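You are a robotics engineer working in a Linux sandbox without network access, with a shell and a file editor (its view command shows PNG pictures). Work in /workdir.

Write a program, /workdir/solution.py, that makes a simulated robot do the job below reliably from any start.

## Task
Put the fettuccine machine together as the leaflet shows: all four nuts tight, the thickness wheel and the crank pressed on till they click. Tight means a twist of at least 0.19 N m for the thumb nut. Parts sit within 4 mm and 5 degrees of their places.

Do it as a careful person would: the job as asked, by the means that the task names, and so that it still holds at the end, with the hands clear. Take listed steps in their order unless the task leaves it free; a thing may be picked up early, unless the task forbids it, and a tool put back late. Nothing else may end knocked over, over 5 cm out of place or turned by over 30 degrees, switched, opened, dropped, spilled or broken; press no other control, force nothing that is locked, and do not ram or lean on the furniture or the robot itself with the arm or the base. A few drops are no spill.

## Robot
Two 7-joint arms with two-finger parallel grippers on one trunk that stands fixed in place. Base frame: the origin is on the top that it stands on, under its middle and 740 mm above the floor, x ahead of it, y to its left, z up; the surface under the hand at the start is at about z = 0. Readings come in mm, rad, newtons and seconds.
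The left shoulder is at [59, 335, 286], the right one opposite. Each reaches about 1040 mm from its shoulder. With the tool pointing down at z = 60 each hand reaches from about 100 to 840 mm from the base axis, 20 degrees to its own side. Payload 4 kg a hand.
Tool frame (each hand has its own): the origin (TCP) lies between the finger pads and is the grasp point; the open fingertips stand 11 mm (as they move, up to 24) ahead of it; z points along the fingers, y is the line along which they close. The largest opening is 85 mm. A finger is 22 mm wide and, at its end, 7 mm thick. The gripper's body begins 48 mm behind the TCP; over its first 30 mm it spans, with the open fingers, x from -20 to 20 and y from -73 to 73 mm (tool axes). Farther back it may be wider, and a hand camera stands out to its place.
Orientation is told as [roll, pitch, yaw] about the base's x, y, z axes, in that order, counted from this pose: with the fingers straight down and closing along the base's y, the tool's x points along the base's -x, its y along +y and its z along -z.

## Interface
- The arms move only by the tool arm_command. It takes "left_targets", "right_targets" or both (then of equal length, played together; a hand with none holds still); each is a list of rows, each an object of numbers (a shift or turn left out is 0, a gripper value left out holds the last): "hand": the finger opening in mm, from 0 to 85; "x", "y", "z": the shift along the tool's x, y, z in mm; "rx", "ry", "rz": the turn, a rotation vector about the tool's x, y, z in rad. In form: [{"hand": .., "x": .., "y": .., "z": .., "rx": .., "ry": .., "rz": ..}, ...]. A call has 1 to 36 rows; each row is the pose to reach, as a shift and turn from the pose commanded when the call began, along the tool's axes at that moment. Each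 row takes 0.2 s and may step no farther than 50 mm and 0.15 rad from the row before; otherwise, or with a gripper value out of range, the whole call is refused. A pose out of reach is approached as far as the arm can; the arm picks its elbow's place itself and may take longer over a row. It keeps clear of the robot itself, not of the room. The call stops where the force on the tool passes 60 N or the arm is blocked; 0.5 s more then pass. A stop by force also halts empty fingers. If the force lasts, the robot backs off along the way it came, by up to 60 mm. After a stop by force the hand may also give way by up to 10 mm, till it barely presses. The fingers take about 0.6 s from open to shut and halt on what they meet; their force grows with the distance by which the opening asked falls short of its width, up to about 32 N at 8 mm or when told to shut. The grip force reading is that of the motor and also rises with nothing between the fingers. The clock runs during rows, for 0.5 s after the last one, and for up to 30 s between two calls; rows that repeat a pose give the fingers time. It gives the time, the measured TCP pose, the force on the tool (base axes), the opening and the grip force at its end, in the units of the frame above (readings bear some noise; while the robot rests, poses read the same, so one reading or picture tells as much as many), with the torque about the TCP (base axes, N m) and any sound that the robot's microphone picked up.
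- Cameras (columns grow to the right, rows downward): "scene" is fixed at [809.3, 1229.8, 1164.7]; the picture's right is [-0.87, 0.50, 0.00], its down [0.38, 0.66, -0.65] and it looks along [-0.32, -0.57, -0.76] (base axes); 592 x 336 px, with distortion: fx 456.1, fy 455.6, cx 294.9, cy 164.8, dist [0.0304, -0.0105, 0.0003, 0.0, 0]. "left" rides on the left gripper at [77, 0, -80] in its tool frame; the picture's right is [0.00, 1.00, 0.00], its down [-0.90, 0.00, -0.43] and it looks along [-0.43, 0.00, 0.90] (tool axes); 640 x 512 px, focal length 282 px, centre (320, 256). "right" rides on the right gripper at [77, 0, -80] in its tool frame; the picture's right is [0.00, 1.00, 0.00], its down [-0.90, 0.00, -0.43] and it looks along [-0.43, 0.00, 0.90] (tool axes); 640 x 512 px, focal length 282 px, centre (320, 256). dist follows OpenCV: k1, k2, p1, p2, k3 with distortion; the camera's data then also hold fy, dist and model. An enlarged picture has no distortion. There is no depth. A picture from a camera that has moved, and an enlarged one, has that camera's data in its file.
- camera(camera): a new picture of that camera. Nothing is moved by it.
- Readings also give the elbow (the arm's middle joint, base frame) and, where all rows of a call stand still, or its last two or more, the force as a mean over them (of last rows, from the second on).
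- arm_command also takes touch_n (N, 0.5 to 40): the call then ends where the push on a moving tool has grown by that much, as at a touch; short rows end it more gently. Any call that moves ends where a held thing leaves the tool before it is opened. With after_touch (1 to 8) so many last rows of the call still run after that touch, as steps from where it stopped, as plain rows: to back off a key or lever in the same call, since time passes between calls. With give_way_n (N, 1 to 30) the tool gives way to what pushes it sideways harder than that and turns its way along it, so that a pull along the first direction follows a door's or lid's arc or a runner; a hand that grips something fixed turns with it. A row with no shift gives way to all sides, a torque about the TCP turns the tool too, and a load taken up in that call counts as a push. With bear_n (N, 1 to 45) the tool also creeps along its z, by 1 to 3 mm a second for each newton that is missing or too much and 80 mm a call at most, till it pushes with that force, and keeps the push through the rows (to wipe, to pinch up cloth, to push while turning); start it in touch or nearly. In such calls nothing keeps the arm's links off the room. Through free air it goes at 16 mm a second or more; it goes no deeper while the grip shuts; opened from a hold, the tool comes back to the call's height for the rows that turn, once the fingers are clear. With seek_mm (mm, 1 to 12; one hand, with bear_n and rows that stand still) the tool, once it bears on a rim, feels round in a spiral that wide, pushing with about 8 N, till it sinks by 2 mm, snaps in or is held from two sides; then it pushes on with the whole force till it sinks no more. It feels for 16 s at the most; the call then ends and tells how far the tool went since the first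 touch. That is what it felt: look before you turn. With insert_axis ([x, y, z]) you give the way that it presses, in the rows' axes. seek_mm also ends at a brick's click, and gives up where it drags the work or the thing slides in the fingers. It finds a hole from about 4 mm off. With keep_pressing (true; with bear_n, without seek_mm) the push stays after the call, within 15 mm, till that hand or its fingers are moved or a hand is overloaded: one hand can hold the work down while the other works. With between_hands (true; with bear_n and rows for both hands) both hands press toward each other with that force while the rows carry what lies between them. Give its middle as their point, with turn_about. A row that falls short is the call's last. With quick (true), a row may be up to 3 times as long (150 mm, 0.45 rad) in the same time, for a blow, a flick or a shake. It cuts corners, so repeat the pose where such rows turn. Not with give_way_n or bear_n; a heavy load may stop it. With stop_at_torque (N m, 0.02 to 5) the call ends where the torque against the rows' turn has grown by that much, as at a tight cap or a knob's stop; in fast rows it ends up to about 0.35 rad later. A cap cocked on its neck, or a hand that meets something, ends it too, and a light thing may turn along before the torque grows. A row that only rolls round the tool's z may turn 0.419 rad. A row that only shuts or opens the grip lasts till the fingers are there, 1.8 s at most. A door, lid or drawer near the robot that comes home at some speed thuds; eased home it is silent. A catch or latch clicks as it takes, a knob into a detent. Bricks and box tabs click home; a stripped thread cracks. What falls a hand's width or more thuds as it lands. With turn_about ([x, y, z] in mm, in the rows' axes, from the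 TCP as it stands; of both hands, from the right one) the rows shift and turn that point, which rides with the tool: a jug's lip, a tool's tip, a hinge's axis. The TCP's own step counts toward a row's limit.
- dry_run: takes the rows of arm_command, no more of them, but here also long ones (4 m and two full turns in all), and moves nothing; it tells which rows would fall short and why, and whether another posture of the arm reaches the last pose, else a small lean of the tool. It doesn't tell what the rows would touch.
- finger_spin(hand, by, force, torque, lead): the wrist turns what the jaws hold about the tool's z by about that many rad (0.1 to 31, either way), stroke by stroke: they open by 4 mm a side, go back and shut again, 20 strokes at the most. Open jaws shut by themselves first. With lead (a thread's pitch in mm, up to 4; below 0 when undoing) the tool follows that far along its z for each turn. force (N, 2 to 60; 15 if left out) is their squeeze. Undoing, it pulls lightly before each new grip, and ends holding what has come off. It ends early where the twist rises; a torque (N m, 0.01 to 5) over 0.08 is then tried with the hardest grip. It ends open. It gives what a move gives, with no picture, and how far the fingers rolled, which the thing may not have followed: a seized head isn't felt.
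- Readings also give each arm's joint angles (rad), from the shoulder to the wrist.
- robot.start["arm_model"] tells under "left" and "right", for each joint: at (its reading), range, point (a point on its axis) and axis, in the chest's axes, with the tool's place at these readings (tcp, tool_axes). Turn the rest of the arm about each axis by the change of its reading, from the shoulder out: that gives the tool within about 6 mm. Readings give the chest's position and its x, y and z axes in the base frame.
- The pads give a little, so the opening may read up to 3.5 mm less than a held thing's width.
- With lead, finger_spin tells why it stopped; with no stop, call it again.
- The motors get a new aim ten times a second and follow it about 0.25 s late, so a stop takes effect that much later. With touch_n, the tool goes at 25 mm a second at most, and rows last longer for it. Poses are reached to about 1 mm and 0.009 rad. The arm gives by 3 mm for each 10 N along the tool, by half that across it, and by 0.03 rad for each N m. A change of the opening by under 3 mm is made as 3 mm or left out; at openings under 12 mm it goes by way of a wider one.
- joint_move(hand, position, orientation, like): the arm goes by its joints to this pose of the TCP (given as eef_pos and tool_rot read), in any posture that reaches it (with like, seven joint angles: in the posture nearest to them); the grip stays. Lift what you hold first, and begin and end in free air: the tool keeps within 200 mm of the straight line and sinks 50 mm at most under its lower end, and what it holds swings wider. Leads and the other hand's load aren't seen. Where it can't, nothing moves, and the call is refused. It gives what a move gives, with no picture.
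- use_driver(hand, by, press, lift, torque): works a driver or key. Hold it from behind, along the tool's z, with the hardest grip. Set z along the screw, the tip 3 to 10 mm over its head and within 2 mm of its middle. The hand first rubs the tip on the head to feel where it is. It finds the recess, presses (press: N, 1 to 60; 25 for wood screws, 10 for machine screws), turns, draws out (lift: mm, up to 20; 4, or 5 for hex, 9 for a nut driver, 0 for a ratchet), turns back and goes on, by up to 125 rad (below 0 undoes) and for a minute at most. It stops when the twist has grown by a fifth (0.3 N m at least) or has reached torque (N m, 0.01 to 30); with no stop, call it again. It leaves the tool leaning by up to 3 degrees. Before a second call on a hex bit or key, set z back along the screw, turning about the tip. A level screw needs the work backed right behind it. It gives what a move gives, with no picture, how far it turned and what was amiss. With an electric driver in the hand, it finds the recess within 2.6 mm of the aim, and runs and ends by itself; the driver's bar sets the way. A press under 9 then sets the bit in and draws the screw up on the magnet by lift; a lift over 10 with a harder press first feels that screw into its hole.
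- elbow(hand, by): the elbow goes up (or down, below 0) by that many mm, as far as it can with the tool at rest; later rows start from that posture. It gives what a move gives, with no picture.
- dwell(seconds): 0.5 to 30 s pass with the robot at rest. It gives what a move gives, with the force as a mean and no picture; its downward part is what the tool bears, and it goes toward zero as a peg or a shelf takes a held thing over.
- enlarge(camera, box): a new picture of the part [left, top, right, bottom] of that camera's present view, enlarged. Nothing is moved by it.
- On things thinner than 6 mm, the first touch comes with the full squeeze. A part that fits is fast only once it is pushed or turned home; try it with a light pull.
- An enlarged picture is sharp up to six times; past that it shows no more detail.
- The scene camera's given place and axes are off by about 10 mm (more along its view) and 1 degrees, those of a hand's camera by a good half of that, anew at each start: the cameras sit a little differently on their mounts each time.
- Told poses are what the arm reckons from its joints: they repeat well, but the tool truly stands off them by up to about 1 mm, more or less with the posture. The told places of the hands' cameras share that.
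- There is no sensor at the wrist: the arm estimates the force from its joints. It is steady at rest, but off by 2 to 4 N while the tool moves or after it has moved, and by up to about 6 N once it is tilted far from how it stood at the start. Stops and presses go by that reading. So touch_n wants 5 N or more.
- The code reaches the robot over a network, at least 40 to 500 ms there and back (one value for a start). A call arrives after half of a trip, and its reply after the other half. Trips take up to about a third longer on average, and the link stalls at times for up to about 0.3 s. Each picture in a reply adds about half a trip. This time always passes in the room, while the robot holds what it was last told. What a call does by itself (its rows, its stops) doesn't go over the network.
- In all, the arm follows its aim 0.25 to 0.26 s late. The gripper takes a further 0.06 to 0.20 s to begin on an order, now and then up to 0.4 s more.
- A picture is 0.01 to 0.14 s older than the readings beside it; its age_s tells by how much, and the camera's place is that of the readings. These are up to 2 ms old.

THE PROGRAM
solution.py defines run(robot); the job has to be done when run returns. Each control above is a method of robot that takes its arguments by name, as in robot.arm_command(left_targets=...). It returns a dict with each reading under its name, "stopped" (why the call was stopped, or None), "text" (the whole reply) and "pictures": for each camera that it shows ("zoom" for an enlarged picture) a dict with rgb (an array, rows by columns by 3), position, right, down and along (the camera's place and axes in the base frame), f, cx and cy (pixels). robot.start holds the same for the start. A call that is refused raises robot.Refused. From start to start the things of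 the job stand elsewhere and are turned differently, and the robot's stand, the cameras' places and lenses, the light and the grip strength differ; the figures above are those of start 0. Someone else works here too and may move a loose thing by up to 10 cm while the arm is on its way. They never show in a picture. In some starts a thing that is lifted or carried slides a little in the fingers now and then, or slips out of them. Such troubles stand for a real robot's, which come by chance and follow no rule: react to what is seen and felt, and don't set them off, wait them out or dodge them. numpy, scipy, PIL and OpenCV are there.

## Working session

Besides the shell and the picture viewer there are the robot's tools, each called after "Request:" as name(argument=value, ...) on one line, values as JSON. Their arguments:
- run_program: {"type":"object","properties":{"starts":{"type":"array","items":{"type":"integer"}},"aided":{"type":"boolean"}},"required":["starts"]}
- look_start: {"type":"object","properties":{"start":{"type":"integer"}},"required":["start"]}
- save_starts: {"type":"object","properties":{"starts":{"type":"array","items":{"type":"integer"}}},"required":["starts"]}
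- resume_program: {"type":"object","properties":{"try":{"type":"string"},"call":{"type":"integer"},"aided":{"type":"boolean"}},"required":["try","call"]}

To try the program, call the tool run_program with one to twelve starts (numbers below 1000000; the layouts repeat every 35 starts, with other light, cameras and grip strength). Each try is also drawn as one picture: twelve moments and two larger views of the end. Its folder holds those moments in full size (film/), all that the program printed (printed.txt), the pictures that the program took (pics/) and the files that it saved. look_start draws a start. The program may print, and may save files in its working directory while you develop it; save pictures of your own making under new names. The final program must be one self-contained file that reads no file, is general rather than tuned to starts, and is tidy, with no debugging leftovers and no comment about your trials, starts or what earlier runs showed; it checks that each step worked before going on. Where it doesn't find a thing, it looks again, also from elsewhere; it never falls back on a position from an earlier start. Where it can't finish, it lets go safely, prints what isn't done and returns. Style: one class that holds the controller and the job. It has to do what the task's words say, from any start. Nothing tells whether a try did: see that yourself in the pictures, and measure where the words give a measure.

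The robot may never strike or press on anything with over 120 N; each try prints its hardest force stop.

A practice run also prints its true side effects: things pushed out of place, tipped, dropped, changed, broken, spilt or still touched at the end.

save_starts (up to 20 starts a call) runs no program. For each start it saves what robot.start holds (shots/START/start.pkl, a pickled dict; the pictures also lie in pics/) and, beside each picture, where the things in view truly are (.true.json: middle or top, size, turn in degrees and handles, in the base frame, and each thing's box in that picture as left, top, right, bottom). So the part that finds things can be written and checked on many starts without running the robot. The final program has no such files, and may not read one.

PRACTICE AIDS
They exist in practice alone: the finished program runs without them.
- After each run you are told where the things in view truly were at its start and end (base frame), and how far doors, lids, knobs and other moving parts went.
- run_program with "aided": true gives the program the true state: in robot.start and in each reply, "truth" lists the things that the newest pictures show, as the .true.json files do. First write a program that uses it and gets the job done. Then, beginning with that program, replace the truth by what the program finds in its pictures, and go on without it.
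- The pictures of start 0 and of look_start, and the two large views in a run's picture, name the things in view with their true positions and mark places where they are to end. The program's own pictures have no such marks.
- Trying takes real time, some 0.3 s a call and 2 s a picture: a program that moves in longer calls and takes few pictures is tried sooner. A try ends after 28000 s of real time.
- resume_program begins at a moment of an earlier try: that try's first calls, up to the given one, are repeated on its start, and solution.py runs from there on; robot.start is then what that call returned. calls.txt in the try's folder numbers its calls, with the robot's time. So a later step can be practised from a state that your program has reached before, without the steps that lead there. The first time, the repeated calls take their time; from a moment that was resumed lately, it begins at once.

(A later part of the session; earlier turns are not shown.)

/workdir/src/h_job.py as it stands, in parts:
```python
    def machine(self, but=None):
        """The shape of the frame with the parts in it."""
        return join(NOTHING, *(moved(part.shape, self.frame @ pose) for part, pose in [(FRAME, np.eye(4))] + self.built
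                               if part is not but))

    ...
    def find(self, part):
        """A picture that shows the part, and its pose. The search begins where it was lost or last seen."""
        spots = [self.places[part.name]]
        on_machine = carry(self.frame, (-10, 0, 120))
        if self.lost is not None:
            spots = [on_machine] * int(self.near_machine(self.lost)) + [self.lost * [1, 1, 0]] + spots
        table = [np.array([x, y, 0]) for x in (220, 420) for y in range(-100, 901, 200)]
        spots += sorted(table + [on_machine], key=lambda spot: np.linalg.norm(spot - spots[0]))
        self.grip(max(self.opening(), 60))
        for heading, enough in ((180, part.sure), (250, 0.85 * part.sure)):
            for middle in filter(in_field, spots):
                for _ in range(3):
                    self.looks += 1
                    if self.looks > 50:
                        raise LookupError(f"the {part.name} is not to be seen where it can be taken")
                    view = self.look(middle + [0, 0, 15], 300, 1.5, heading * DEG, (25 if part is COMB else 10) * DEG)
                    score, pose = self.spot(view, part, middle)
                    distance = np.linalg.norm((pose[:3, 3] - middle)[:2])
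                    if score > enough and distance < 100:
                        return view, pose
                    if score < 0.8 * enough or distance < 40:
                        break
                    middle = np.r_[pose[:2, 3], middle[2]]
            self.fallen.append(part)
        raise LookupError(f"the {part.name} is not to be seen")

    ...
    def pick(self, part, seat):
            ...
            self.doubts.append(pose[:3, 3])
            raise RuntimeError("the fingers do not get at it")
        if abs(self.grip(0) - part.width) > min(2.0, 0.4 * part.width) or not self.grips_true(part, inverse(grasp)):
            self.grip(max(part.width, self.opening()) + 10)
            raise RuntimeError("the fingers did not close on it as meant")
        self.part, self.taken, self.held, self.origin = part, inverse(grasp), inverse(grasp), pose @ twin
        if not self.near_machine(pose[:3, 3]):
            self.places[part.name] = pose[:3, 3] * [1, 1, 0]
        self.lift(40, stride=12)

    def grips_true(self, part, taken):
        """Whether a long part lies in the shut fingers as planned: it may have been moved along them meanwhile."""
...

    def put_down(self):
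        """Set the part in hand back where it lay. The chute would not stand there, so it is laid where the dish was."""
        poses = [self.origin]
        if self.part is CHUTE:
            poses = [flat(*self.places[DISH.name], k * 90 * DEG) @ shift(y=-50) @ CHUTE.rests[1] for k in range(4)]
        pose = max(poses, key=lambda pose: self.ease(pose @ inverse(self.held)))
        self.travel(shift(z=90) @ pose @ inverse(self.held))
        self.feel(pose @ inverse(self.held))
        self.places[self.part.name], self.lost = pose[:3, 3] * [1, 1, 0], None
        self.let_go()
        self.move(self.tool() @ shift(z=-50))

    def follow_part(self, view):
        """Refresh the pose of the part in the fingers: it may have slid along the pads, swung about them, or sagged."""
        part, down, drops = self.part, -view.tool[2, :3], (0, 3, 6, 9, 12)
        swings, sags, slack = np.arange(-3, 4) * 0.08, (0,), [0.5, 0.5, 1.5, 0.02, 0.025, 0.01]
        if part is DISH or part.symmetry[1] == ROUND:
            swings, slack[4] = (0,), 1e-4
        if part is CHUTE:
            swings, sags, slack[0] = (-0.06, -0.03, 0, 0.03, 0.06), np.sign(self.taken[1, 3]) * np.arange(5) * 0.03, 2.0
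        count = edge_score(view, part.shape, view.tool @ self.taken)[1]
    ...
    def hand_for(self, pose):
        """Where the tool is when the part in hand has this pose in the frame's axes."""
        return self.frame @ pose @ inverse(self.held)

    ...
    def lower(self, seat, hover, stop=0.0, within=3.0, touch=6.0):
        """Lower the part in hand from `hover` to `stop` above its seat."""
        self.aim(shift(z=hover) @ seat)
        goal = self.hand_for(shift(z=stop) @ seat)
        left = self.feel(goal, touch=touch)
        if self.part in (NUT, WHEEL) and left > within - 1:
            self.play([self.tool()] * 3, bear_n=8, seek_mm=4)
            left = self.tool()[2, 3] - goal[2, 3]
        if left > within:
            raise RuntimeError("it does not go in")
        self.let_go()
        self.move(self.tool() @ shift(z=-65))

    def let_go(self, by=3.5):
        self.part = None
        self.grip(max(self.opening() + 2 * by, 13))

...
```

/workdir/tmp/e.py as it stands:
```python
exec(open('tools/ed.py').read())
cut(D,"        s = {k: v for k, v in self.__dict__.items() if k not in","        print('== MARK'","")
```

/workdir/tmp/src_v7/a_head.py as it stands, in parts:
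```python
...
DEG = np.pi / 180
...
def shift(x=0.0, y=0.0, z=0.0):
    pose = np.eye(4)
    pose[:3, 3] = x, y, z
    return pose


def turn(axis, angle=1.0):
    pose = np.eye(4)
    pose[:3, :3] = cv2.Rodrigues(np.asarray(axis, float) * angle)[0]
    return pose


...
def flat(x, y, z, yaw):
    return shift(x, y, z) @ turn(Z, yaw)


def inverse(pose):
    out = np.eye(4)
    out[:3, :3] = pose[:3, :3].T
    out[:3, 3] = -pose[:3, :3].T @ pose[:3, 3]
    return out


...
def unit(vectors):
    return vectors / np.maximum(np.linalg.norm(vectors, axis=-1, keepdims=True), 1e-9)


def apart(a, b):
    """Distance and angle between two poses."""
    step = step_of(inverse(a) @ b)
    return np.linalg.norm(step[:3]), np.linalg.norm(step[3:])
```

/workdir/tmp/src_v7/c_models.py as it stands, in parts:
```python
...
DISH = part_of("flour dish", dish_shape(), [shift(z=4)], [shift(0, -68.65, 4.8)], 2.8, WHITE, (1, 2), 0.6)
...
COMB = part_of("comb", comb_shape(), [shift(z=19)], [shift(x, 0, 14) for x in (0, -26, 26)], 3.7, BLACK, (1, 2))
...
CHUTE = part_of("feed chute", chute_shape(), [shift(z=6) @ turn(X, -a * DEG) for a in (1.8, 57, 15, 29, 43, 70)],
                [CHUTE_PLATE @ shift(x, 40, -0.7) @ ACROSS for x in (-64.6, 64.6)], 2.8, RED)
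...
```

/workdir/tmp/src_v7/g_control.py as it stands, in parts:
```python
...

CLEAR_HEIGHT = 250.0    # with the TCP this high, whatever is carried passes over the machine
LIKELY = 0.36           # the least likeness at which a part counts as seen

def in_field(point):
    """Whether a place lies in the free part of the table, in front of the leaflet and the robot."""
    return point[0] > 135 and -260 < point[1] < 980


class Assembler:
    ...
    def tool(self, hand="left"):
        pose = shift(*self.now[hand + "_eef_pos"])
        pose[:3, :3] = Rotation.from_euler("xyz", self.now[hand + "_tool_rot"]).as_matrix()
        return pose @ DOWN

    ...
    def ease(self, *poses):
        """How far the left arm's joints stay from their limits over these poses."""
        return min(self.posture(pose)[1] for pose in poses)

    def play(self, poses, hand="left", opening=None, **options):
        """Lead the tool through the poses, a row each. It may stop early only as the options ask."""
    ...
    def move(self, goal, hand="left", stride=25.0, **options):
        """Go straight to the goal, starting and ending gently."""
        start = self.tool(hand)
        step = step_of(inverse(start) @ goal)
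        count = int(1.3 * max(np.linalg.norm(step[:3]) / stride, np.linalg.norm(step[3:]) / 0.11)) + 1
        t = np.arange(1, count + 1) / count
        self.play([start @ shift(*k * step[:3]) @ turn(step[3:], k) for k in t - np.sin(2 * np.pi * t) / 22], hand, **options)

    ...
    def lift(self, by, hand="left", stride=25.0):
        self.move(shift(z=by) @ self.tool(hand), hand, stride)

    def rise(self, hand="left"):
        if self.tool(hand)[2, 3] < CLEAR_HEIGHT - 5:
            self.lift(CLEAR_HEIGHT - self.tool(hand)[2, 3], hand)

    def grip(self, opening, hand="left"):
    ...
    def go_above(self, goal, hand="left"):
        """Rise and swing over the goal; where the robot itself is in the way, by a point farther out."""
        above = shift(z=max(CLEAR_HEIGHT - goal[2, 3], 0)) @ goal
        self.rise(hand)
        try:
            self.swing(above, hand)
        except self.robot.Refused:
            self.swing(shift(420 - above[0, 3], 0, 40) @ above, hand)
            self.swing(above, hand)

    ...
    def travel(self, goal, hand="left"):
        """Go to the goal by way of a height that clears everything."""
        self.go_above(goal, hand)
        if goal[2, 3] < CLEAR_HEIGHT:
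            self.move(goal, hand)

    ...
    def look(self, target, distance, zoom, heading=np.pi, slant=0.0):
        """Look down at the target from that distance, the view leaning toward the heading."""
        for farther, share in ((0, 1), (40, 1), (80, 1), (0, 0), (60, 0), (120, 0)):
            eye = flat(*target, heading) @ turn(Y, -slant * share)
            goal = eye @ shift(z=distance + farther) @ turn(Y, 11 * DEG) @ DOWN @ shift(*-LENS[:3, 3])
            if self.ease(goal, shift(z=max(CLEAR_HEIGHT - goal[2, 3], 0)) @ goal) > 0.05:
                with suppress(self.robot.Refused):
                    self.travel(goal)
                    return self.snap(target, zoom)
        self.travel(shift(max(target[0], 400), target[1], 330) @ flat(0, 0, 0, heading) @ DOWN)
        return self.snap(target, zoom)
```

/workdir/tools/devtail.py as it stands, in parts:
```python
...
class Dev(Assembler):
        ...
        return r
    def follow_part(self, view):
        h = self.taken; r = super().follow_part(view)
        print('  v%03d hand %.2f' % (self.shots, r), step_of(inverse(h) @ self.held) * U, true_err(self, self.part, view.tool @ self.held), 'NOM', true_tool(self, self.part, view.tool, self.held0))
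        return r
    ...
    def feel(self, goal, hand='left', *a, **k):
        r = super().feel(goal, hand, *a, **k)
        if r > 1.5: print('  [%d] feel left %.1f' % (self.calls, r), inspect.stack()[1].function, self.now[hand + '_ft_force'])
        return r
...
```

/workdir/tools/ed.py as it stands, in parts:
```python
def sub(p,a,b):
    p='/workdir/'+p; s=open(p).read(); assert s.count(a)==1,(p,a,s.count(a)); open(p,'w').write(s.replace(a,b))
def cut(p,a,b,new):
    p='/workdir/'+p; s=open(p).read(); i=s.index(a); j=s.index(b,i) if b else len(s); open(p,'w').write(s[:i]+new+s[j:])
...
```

View /workdir/tmp/m.png

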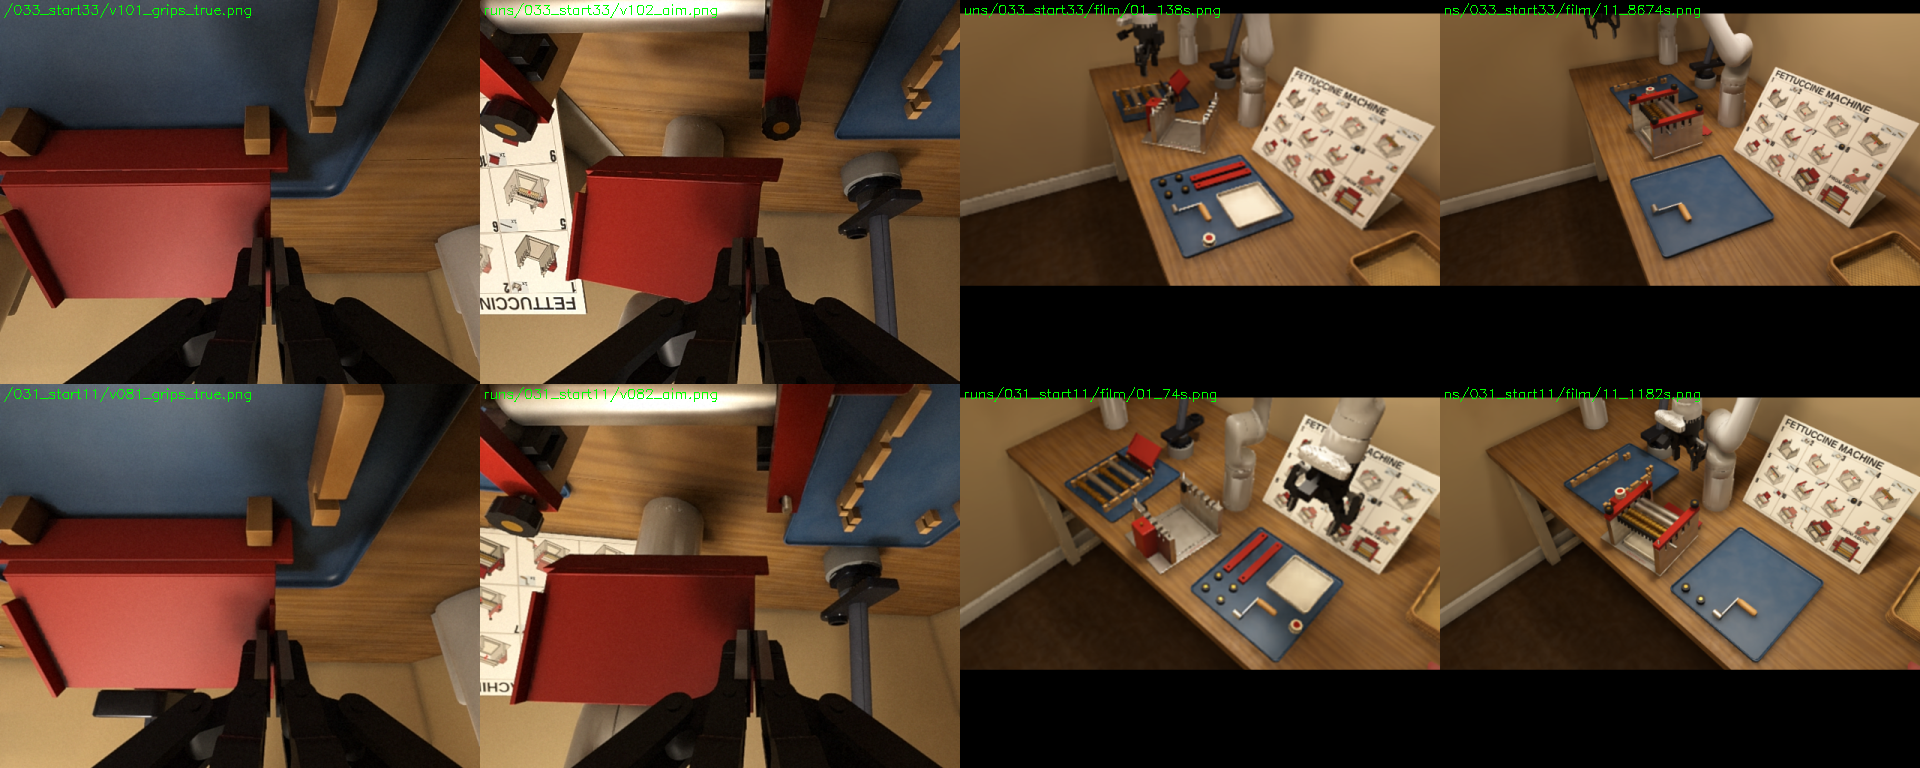

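```bash
cd /workdir; cat > tmp/e8.py <<'E'
exec(open('tools/ed.py').read())
sub(H,'''        self.lift(40, stride=12)

''','''        if part is CHUTE and pose[2, 2] > 0.98:
            self.draw_out(pose @ shift(z=12))
        else:
            self.lift(40, stride=12)

    def draw_out(self, tab):
        """Right the chute between its pegs and lift it: leaning back as it stands, its tab would wedge and take the tray along."""
        hand = self.tool()
        self.play([shift(z=z) @ tab @ turn(X, (2.8 + z / 10) * DEG) @ inverse(tab) @ hand for z in (0, 0, 0, *range(2, 45, 3))])
        self.move(shift(z=75) @ hand)

''')
cut(H,'    def put_down(self):','    def follow_part(self','''    def put_down(self):
        """Set the part in hand back where it lay.

        The chute would not stand there. It goes where the dish was, along a curve that lays it face up even if it dangles.
        """
        poses, curve = [self.origin], [(0, 90), (0, 0)]
        if self.part is CHUTE:
            poses = [flat(*self.places[DISH.name], k * 90 * DEG) @ shift(y=-50) @ CHUTE.rests[1] for k in range(4)]
            curve = [(120, 90), (70, 62), (35, 42), (10, 18), (0, 0)]
        paths = [[shift(*up * Z - ahead * unit(pose[:3, 1] * [1, 1, 0])) @ pose @ inverse(self.held) for ahead, up in curve]
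                 for pose in poses]
        path = max(paths, key=lambda path: self.ease(path[0], path[-1]) + in_field(path[0][:3, 3]))
        self.travel(path[0])
        for goal in path[1:]:
            self.feel(goal)
        self.places[self.part.name], self.lost = (path[-1] @ self.held)[:3, 3] * [1, 1, 0], None
        self.let_go()
        self.move(self.tool() @ shift(z=-50))

''')
sub(H,'''        if left > within:
            raise RuntimeError("it does not go in")
        self.let_go()
        self.move(self.tool() @ shift(z=-65))''','''        for aside in (2.5, -2.5):
            if self.part is COMB and left > within:     # one of its ribs may have landed on a cheek
                goal = self.hand_for(shift(aside, 0, stop) @ seat)
                self.move(shift(z=left) @ goal)
                left = self.feel(goal, touch=touch)
        if left > within:
            raise RuntimeError("it does not go in")
        self.let_go()
        self.move(self.tool() @ shift(z=-65))''')
sub(H,'self.looks > 50','self.looks > 32')
sub(G,'''CLEAR_HEIGHT = 250.0    # with the TCP this high, whatever is carried passes over the machine
LIKELY = 0.36           # the least likeness at which a part counts as seen''','''LIKELY = 0.36       # the least likeness at which a part counts as seen''')
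sub(G,'''    def rise(self, hand="left"):
        if self.tool(hand)[2, 3] < CLEAR_HEIGHT - 5:
            self.lift(CLEAR_HEIGHT - self.tool(hand)[2, 3], hand)
''','''    def above(self, pose):
        """The tool's pose, raised if need be till the hand and what it carries pass over the machine."""
        return shift(z=max((300 if self.part is CHUTE else 250) - pose[2, 3], 0)) @ pose

    def rise(self, hand="left"):
        if apart(self.above(self.tool(hand)), self.tool(hand))[0] > 5:
            self.move(self.above(self.tool(hand)), hand)
''')
sub(G,'''        above = shift(z=max(CLEAR_HEIGHT - goal[2, 3], 0)) @ goal
''','''        above = self.above(goal)
''')
sub(G,'''        if goal[2, 3] < CLEAR_HEIGHT:
''','''        if goal[2, 3] < self.above(goal)[2, 3]:
''')
sub(G,'self.ease(goal, shift(z=max(CLEAR_HEIGHT - goal[2, 3], 0)) @ goal)','self.ease(goal, self.above(goal))')
E
cat tools/ed.py; python3 tmp/e8.py; grep -n CLEAR_HEIGHT src/* tools/devtail.py; diff <(cat tmp/src_v7/*) <(cat src/*) | grep -c .
```

```text
def sub(p,a,b):
    p='/workdir/'+p; s=open(p).read(); assert s.count(a)==1,(p,a,s.count(a)); open(p,'w').write(s.replace(a,b))
def cut(p,a,b,new):
    p='/workdir/'+p; s=open(p).read(); i=s.index(a); j=s.index(b,i) if b else len(s); open(p,'w').write(s[:i]+new+s[j:])
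H='src/h_job.py'; G='src/g_control.py'; V='src/d_vision.py'; M='src/c_models.py'; D='tools/devtail.py'
78
```

```bash
cd /workdir && ls && ls src tools && wc -l src/*.py && cat tools/final.sh tools/build.sh
```

```text
pics
runs
shots
solution.py
src
start0
tmp
tools
src:
a_head.py
b_solids.py
b_z_arm.py
c_models.py
d_vision.py
d_z_search.py
g_control.py
h_job.py

tools:
ba.py
bench_eval.py
bench_hand.py
build.sh
devlib.py
devtail.py
dv.py
ed.py
final.sh
fit_frame.py
fit_parts.py
last.sh
log.sh
montage.py
off.py
slides.py
t1.py
t_focal.py
t_parts.py
t_search.py
   79 src/a_head.py
  125 src/b_solids.py
   59 src/b_z_arm.py
  145 src/c_models.py
  185 src/d_vision.py
   83 src/d_z_search.py
  166 src/g_control.py
  581 src/h_job.py
 1423 total
#!/bin/bash
cd /workdir; cat src/[a-h]_*.py > solution.py; python3 -c "import ast;ast.parse(open('solution.py').read())"; wc -l solution.py
#!/bin/bash
# build.sh body.py [runs/NNN_startS/state_TAG.pkl] : production sources + a development body (+ STATE for Dev.resume)
cd /workdir; cat src/[a-h]_*.py tools/devtail.py "$1" > solution.py
if [ -n "$2" ]; then echo "STATE='$(base64 -w0 $2)'" >> solution.py; python3 -c "import pickle;print('resume at call',pickle.load(open('$2','rb'))['calls'])"; fi
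python3 -c "import ast;ast.parse(open('solution.py').read())"
```

```bash
cd /workdir && cat src/a_*.py src/b_*.py src/c_*.py
```

```text
"""Puts the fettuccine machine together in the order of its leaflet.

Every part is known as a solid model. The hand camera finds a part by fitting the model's edges to a
picture: on the table before it is gripped, in the fingers before it is set in, and in the machine
afterwards. Lengths are in mm, angles in rad, and a pose is a 4 x 4 matrix.
"""
from collections import namedtuple
from contextlib import suppress
from functools import cache
from itertools import product

import cv2
import numpy as np
from scipy.optimize import least_squares
from scipy.spatial.transform import Rotation

DEG = np.pi / 180
X, Y, Z = np.eye(3)


# ---------------------------------------------------------------- poses

def shift(x=0.0, y=0.0, z=0.0):
    pose = np.eye(4)
    pose[:3, 3] = x, y, z
    return pose


def turn(axis, angle=1.0):
    pose = np.eye(4)
    pose[:3, :3] = cv2.Rodrigues(np.asarray(axis, float) * angle)[0]
    return pose


def nudge(step):
    """The pose of a shift (first three numbers) and a rotation vector (last three)."""
    return shift(*step[:3]) @ turn(step[3:6])


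def step_of(pose):
    return np.r_[pose[:3, 3], Rotation.from_matrix(pose[:3, :3]).as_rotvec()]


def flat(x, y, z, yaw):
    return shift(x, y, z) @ turn(Z, yaw)


def inverse(pose):
    out = np.eye(4)
    out[:3, :3] = pose[:3, :3].T
    out[:3, 3] = -pose[:3, :3].T @ pose[:3, 3]
    return out


def carry(pose, points):
    return np.asarray(points, float) @ pose[:3, :3].T + pose[:3, 3]


def yaw_of(pose):
    return np.arctan2(pose[1, 0], pose[0, 0])


def wrap(angle):
    return (angle + np.pi) % (2 * np.pi) - np.pi


def first(items):
    return items[0]


def unit(vectors):
    return vectors / np.maximum(np.linalg.norm(vectors, axis=-1, keepdims=True), 1e-9)


def apart(a, b):
    """Distance and angle between two poses."""
    step = step_of(inverse(a) @ b)
    return np.linalg.norm(step[:3]), np.linalg.norm(step[3:])


# ---------------------------------------------------------------- solid models

# solids: convex bodies, each as FACES planes (n, d) with n.p + d <= 0 inside; points and tangents:
# samples of the sharp edges; rods: (end, end, radius) of the round bodies, whose outline depends on the view.
Shape = namedtuple("Shape", "solids points tangents rods")
FACES = 12
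NO_SOLIDS, NO_POINTS = np.zeros((0, FACES, 4)), np.zeros((0, 3))
NOTHING = Shape(NO_SOLIDS, NO_POINTS, NO_POINTS, [])


def samples_on(length, gap=2.5):
    count = max(2, int(round(length / gap)))
    return (np.arange(count)[:, None] + 0.5) / count


def line(a, b):
    a, b = np.asarray(a, float), np.asarray(b, float)
    t = samples_on(np.linalg.norm(b - a))
    return Shape(NO_SOLIDS, a + t * (b - a), np.tile(unit(b - a), (len(t), 1)), [])


def ring(centre, radius, axis=2):
    u, v = np.roll(np.eye(3), -axis, 0)[1:]
    a = 2 * np.pi * samples_on(2 * np.pi * radius, 1.5)
    return Shape(NO_SOLIDS, centre + radius * (np.cos(a) * u + np.sin(a) * v), np.cos(a) * v - np.sin(a) * u, [])


def join(*shapes):
    return Shape(*(np.concatenate([s[k] for s in shapes]) for k in range(3)), sum((s.rods for s in shapes), []))


def prism(outline, low, high, axis=2):
    """A convex outline, given in the two axes that follow `axis`, swept along that axis."""
    w, u, v = np.roll(np.eye(3), -axis, 0)
    low, high = sorted((low, high))
    corners = np.array([a * u + b * v for a, b in outline])
    planes, edges = [np.r_[w, -high], np.r_[-w, low]], []
    for a, b in zip(corners, np.roll(corners, -1, 0)):
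        normal = unit(np.cross(b - a, w))
        normal *= np.sign(normal @ (a - corners.mean(0)))
        planes.append(np.r_[normal, -normal @ a])
        edges += [line(a + low * w, b + low * w), line(a + high * w, b + high * w), line(a + low * w, a + high * w)]
    return join(*edges)._replace(solids=np.array([planes + planes[:1] * (FACES - len(planes))]))


def box(xs, ys, zs):
    return prism([(xs[0], ys[0]), (xs[1], ys[0]), (xs[1], ys[1]), (xs[0], ys[1])], *zs)


def blank(shape):
    """The same body without edges: it only hides things."""
    return Shape(shape.solids, NO_POINTS, NO_POINTS, [])


def edges_above(shape, height):
    keep = shape.points[:, 2] > height
    return shape._replace(points=shape.points[keep], tangents=shape.tangents[keep])


def rod(at, radius, low, high, axis=2, rims=True):
    w, u, v = np.roll(np.eye(3), -axis, 0)
    angles = np.arange(FACES - 2) * 2 * np.pi / (FACES - 2)
    body = blank(prism(at + radius * np.c_[np.cos(angles), np.sin(angles)], low, high, axis))
    ends = [at[0] * u + at[1] * v + h * w for h in (low, high)]
    return join(body._replace(rods=[(*ends, radius)]), *(ring(end, radius, axis) for end in ends if rims))


def moved(shape, pose):
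    normals = shape.solids[..., :3] @ pose[:3, :3].T
    solids = np.concatenate([normals, (shape.solids[..., 3] - normals @ pose[:3, 3])[..., None]], -1)
    return Shape(solids, carry(pose, shape.points), shape.tangents @ pose[:3, :3].T,
                 [(carry(pose, a), carry(pose, b), r) for a, b, r in shape.rods])


def inside(solids, points, margin=0.0):
    hit = np.zeros(len(points), bool)
    for planes in solids:
        hit |= (points @ planes[:, :3].T + planes[:, 3]).max(1) < margin
    return hit


def clash(a, b, depth=1.0):
    """Whether two shapes reach into each other by more than that."""
    return inside(a.solids, b.points, -depth).any() or inside(b.solids, a.points, -depth).any()


def fused(*shapes):
    """Shapes joined into one body: edges that vanish in a flat face or inside the body are dropped."""
    shape = join(*shapes)
    u = unit(np.cross(shape.tangents, [0.31, 0.53, 0.79]))
    v = np.cross(shape.tangents, u)
    angles = np.arange(24) * np.pi / 12
    filled = sum(inside(shape.solids, shape.points + 0.2 * (np.cos(a) * u + np.sin(a) * v), 1e-6) for a in angles)
    keep = (abs(filled - 12) > 1) & (filled < 22)
    return shape._replace(points=shape.points[keep], tangents=shape.tangents[keep])


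def hidden(solids, eye, points):
    """Which points cannot be seen from the eye."""
    rays = points - eye
    rays *= 1 - 0.8 / np.linalg.norm(rays, axis=1, keepdims=True)
    out = np.zeros(len(points), bool)
    for planes in solids:
        rate = rays @ planes[:, :3].T
        with np.errstate(divide="ignore", invalid="ignore"):
            t = -(planes[:, :3] @ eye + planes[:, 3] + 0.1) / rate
        enter = np.where(rate < 0, t, 0).max(1)
        leave = np.where(rate >= 0, t, 1).min(1)
        out |= np.maximum(enter, 0) < np.minimum(leave, 1)
    return out


def outline(shape, eye):
    """Points and tangents of all edges, with the outlines of the round bodies as seen from the eye."""
    parts = [shape]
    for a, b, radius in shape.rods:
        axis = unit(b - a)
        toward = eye - a - axis * (axis @ (eye - a))
        lean = min(radius / np.linalg.norm(toward), 1.0)
        for side in (-1, 1):
            out = radius * (lean * unit(toward) + side * np.sqrt(1 - lean ** 2) * np.cross(axis, unit(toward)))
            parts.append(line(a + out, b + out))
    return join(*parts)[1:3]


# ---------------------------------------------------------------- the arm

DOWN = np.diag([-1.0, 1.0, -1.0, 1.0])      # the tool pointing down, closing along y
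LENS_TILT = np.arcsin(0.43)
LENS = shift(77, 0, -80) @ turn(Y, -LENS_TILT) @ turn(Z, 90 * DEG)


def tip_depth(opening):
    """How far the fingertips stand ahead of the TCP."""
    return 11 + 57.15 * (np.sqrt(1 - ((opening / 2 - 5) / 57.15) ** 2) - 0.761)


def finger_shape(opening):
    """The pads and links of both fingers, and the gripper's body."""
    half, tip, parts = opening / 2, tip_depth(opening), [box((-38, 38), (-38, 38), (-150, -70))]
    for outline, wide in (([(-0.3, 0.5), (7.5, 0.5), (7.5, -38), (-0.3, -38)], 11.5),
                          ([(7, -14), (13, -40), (1, -40)], 13),
                          ([(1, -40), (14, -42), (33, -49), (30, -59), (2, -52)], 14),
                          ([(2, -43), (13, -42), (19 - half, -80 - tip), (6 - half, -80 - tip)], 20),
                          ([(20, -50), (33, -48), (66 - half, -80 - tip), (50 - half, -80 - tip)], 14)):
        parts += [prism([(side * (half + y), tip + z) for y, z in outline], -wide, wide, 0) for side in (-1, 1)]
    return join(*parts)


WRIST = join(box((65, 100), (-14, 14), (-110, -74)), box((-55, 0), (-25, 25), (-130, -90)),
             box((-45, 78), (-49, 49), (-190, -135)))


def arm_chain(model, joints):
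    """The tool's pose and the points on the joints' axes, in the chest's axes."""
    pose, points = np.eye(4), []
    for angle, at, point, axis in zip(joints, model["at"], model["point"], model["axis"]):
        points.append(carry(pose, point))
        joint = turn(unit(np.array(axis)), angle - at)
        joint[:3, 3] = point - joint[:3, :3] @ point
        pose = pose @ joint
    tool = shift(*model["tcp"])
    tool[:3, :3] = np.transpose(model["tool_axes"])
    return pose @ tool, np.array(points)


def arm_posture(model, pose):
    """Joint angles with the elbow up that reach the pose (chest's axes), and how far they stay from their limits."""
    wrist = carry(pose, [0, 0, -309]) - model["point"][1]
    bearing = np.arctan2(wrist[1], wrist[0])
    guess = np.array([bearing * model["axis"][0][2], 0.3, 0, 1.7, 0, 1.1, 0])
    twist = step_of(inverse(arm_chain(model, guess)[0]) @ pose)
    guess[6] = wrap(twist[5] * np.sign(np.dot(model["axis"][6], model["tool_axes"][2])))

    def miss(joints):
        return np.r_[step_of(inverse(pose) @ arm_chain(model, joints)[0]) * [1, 1, 1, 300, 300, 300], 3 * joints[2]]

    solution = least_squares(miss, guess, method="lm", xtol=1e-4, ftol=1e-4, max_nfev=250)
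    joints = wrap(solution.x)
    low, high = np.transpose(model["range"])
    spare = min((joints - low).min(), (high - joints).min())
    return joints, spare if np.linalg.norm(solution.fun[:6]) < 1 else -1.0



# ---------------------------------------------------------------- the machine and its parts

# The frame's axes: origin on the table midway between the cheeks, x toward the crank, y toward the chute.
PLATE_TOP, CHEEK_TOP, STUD_TOP, PIN_TOP, SLOT_FLOOR, BAR_TOP = 12.0, 125.0, 150.0, 136.0, 96.7, 139.0
CHEEK_X, STUD_Y, PIN_X, COMB_Y, GUIDE_Y, AXLE_END = 87.0, 80.0, -122.0, -62.0, 63.0, 117.0
ROLLER_Y = (41.0, 15.0, -15.0, -41.0)
AXLE_Z, PITCH = SLOT_FLOOR + 5, 13.0      # the rollers' height; the distance between their ribs
CHUTE_SEAT = shift(0, GUIDE_Y, 96)
CHUTE_PLATE = shift(0, -1.8, 33.4) @ turn(X, 41.7 * DEG)        # the chute's sloping face in the chute's axes


def frame_shape():
    parts = [prism([(-95, 0), (95, 0), (95, 10.5), (93.5, PLATE_TOP), (-93.5, PLATE_TOP), (-95, 10.5)], -139, 97.5, 0),
             box((-138, -96), (-29.5, 29.5), (PLATE_TOP, CHEEK_TOP)), rod((PIN_X, 0), 3, CHEEK_TOP, PIN_TOP)]
    slots = [(COMB_Y, 2.45)] + [(y, 5.45) for y in reversed(ROLLER_Y)]
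    ends = [(-92, 0)] + [(y + side * half, 1.9) for y, half in slots for side in (-1, 1)] + [(92, 0)]
    for side in (-1, 1):
        parts += [box((side * 78, side * 96), (-92, 92), (PLATE_TOP, SLOT_FLOOR)),
                  box((side * 67, side * 78), (GUIDE_Y - 2.5, GUIDE_Y + 2.5), (91.5, 96))]
        for (a, bevel_a), (b, bevel_b) in zip(ends[::2], ends[1::2]):
            tooth = [(a, SLOT_FLOOR), (b, SLOT_FLOOR), (b, CHEEK_TOP - 2.1), (b - bevel_b, CHEEK_TOP),
                     (a + bevel_a, CHEEK_TOP), (a, CHEEK_TOP - 2.1)]
            parts.append(prism(tooth, side * 78, side * 96, 0))
        for end in (-1, 1):
            jaw = [(GUIDE_Y + end * y, z) for y, z in ((2.5, 91.5), (7.8, 91.5), (7.8, 124), (3.8, 124), (2.5, 122.3))]
            parts += [rod((side * CHEEK_X, end * STUD_Y), 2.9, CHEEK_TOP, STUD_TOP - 1),
                      prism(jaw, side * 67, side * 78, 0)]
    return fused(*parts)


def dish_shape():
    parts = [blank(box((-65, 65), (-70, 70), (0, 3)))]
    for side in (-1, 1):
        parts += [blank(box((side * 62.3, side * 64.9), (-68, 68), (0, 17.4))),
                  blank(box((-63, 63), (side * 67.3, side * 69.9), (0, 17.4)))]
        for inset, z in ((0, 17.4), (2.7, 17.4), (0.1, 0.3)):
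            parts += [line((side * (65 - inset), -63, z), (side * (65 - inset), 63, z)),
                      line((-58, side * (70 - inset), z), (58, side * (70 - inset), z))]
    return join(*parts)


def roller_shape(grooved, axle_end=94.0):
    barrel = [rod((0, 0), 12.5, -76, 76, 0)]
    if grooved:
        barrel = [rod((0, 0), 10.25, -75, 75, 0, rims=False)]
        barrel += [rod((0, 0), 12.45, x - 3.25 - 1.25 * (x < -70), x + 3.25 + 1.25 * (x > 70), 0)
                   for x in PITCH * np.arange(-5.5, 6)]
    return fused(rod((0, 0), 4.95, -93.5, axle_end - 0.5, 0), *barrel)


def comb_shape():
    teeth = [box((x - 2.8, x + 2.8), (-1.85, 1.85), (0.3, 11.1)) for x in PITCH * np.arange(-5, 6)]
    ends = [box((side * 73, side * 93.8), (-1.85, 1.85), (0.3, 11.1)) for side in (-1, 1)]
    ribs = [box((side * 73, side * 76), (-3.75, 3.75), (0.3, 23.7)) for side in (-1, 1)]
    return fused(box((-93.8, 93.8), (-1.85, 1.85), (11.1, 25.5)), *teeth, *ends, *ribs)


def bar_shape():
    return join(box((-10.95, 10.95), (-92, 92), (0, 13.8)), *(ring((0, y, 13.8), 3.7) for y in (-STUD_Y, STUD_Y)))


def nut_shape():
    return join(fused(rod((0, 0), 12.2, 4, 17), rod((0, 0), 7.8, 0, 4)), ring((0, 0, 17.4), 5.05), ring((0, 0, 0), 3.3))


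def wheel_shape():
    return join(fused(rod((0, 0), 14.8, 4.8, 19.9), rod((0, 0), 16.1, 0, 4.8)), ring((0, 0, 20.1), 8.9), ring((0, 0, 0), 3.8))


def chute_shape():
    sloping = [box((-66, 66), (0, 76.1), (-2.5, 0))]
    sloping += [box((side * 63.2, side * 66), (13.3, 76.1), (0, 7.25)) for side in (-1, 1)]
    return fused(box((-74.8, 74.8), (-1.9, 1.9), (0, 25.8)), box((-66, 66), (-1.9, 1.9), (25.8, 33.5)),
                 moved(join(*sloping), CHUTE_PLATE))


def crank_shape():
    """The origin is the mouth of the socket; the arm hangs down."""
    return join(rod((0, 0), 9.5, 0, 24.1, 0), ring((0, 0, 0), 6.5, 0), box((19.5, 23.3), (-5.8, 5.8), (-75.8, -8)),
                rod((0, -70), 9.5, 31, 78, 0, rims=False), rod((0, -70), 6.4, 78, 84, 0))


# A colour is a list of ranges (lowest, highest) of log brightness, warmth (red over blue) and redness.
STEEL = [((4.1, -0.02, -0.12), (9, 0.78, 0.12))]
BRASS = [((0, 0.4, -1), (9, 9, -0.11)), ((5.3, -0.1, -1), (9, 9, 0.1))]
BLACK = [((0, 0.05, -0.12), (5.3, 0.65, 0.12)), ((0, -0.3, -0.2), (3.3, 0.9, 0.2))]
WHITE = [((4.6, -0.08, -0.15), (9, 0.7, 0.12))]
RED = [((0, 0, 0.13), (9, 9, 9))]
GLEAMING = [((0, 0.25, -1), (9, 9, -0.08)), ((5.1, -0.1, -1), (9, 9, 0.1))]       # the brass disc on top of a nut

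# core: points well inside the body; symmetry: how many turns about its own x and z leave it looking the same;
# rests: the ways in which it lies, the usual one first; falls: further ways in which it lies after a fall;
# grasps: poses of the fingertips in its axes, best first; width: what the fingers hold of it;
# sure: the likeness from which on it counts as found.
Part = namedtuple("Part", "name shape core colour symmetry rests falls grasps width sure")
ROUND = 360


def part_of(name, shape, rests, grasps=(), width=0.0, colour=(), symmetry=(1, 1), sure=0.36, falls=()):
    spots = np.random.default_rng(0).uniform(shape.points.min(0), shape.points.max(0), (6000, 3))
    core = spots[inside(shape.solids, spots, -0.8)][:200]
    grasps = [grasp @ turn(Z, flip) @ DOWN @ shift(z=-tip_depth(width)) for grasp in grasps for flip in (0, np.pi)]
    return Part(name, shape, core, colour, symmetry, rests, list(falls), grasps, width, sure)


def symmetry_at(part, rest):
    """How many turns about the upright leave a part at rest looking the same."""
    return part.symmetry[1] if abs(rest[2, 2]) > 0.99 else 1


def leaning(grasp, angle, width):
    """The grasp leant about the line along which the fingers close, with their lower corners no deeper than before."""
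    return grasp @ shift(z=tip_depth(width) - 11 * abs(np.sin(angle))) @ turn(Y, angle) @ shift(z=-tip_depth(width))


def roller(name, shape, colour, ends):
    return part_of(name, shape, [shift(z=23.5)], [shift(x, 0, -6) for x in (0, -26, 26)], 24.7, colour, (ROUND, ends),
                   falls=[shift(z=15), shift(z=28) @ turn(Y, 11 * DEG)])


def knob(name, shape, grip_height, width, colour, sure):
    falls = [shift(z=3 + shape.points[:, 2].max()) @ turn(X, np.pi), shift(z=3 + width / 2) @ turn(X, 90 * DEG)]
    return part_of(name, shape, [shift(z=3)], [shift(z=grip_height)], width, colour, (1, ROUND), sure, falls)


ACROSS = turn(Z, 90 * DEG)
FRAME = part_of("frame", frame_shape(), [np.eye(4)])
FRAME_TOP = FRAME._replace(shape=edges_above(FRAME.shape, 90))
DISH = part_of("flour dish", dish_shape(), [shift(z=4)], [shift(0, -68.65, 4.8)], 2.8, WHITE, (1, 2), 0.6)
# Held 9 mm off its middle and leaning a little, the hand and its camera pass between the cheeks.
DISH.grasps[:] = [leaning(grasp @ shift(-9, 0, 1.3), 7 * DEG, DISH.width) for grasp in DISH.grasps]
SMOOTH = roller("smooth roller", roller_shape(False), STEEL, 2)
SHORT = roller("short grooved roller", roller_shape(True), BRASS, 2)
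LONG = roller("long grooved roller", roller_shape(True, AXLE_END), BRASS, 1)
COMB = part_of("comb", comb_shape(), [shift(z=19)], [shift(x, 0, 14) for x in (0, -26, 26)], 3.7, BLACK, (1, 2))
BAR = part_of("bearing bar", bar_shape(), [shift(z=4)], [shift(0, y, 3.5) @ ACROSS for y in (0, -25, 25)],
              22, RED, (2, 2), 0.55, [shift(z=14) @ turn(Y, 90 * DEG)])
NUT = knob("thumb nut", nut_shape(), 5, 24.3, BLACK + GLEAMING, 0.5)
WHEEL = knob("thickness wheel", wheel_shape(), 7.5, 29.6, WHITE + RED, 0.58)
CHUTE = part_of("feed chute", chute_shape(), [shift(z=6) @ turn(X, -a * DEG) for a in (1.8, 57, 15, 29, 43, 70)],
                [CHUTE_PLATE @ shift(x, 40, -0.7) @ ACROSS for x in (-64.6, 64.6)], 2.8, RED)
CRANK = part_of("crank", crank_shape(), [shift(z=13.5) @ turn(X, side * 90 * DEG) for side in (1, -1)],
                [turn(X, -side * 90 * DEG) @ shift(21.4, side * 24, -5.5) @ ACROSS for side in (1, -1)], 6.0, sure=0.56)
```

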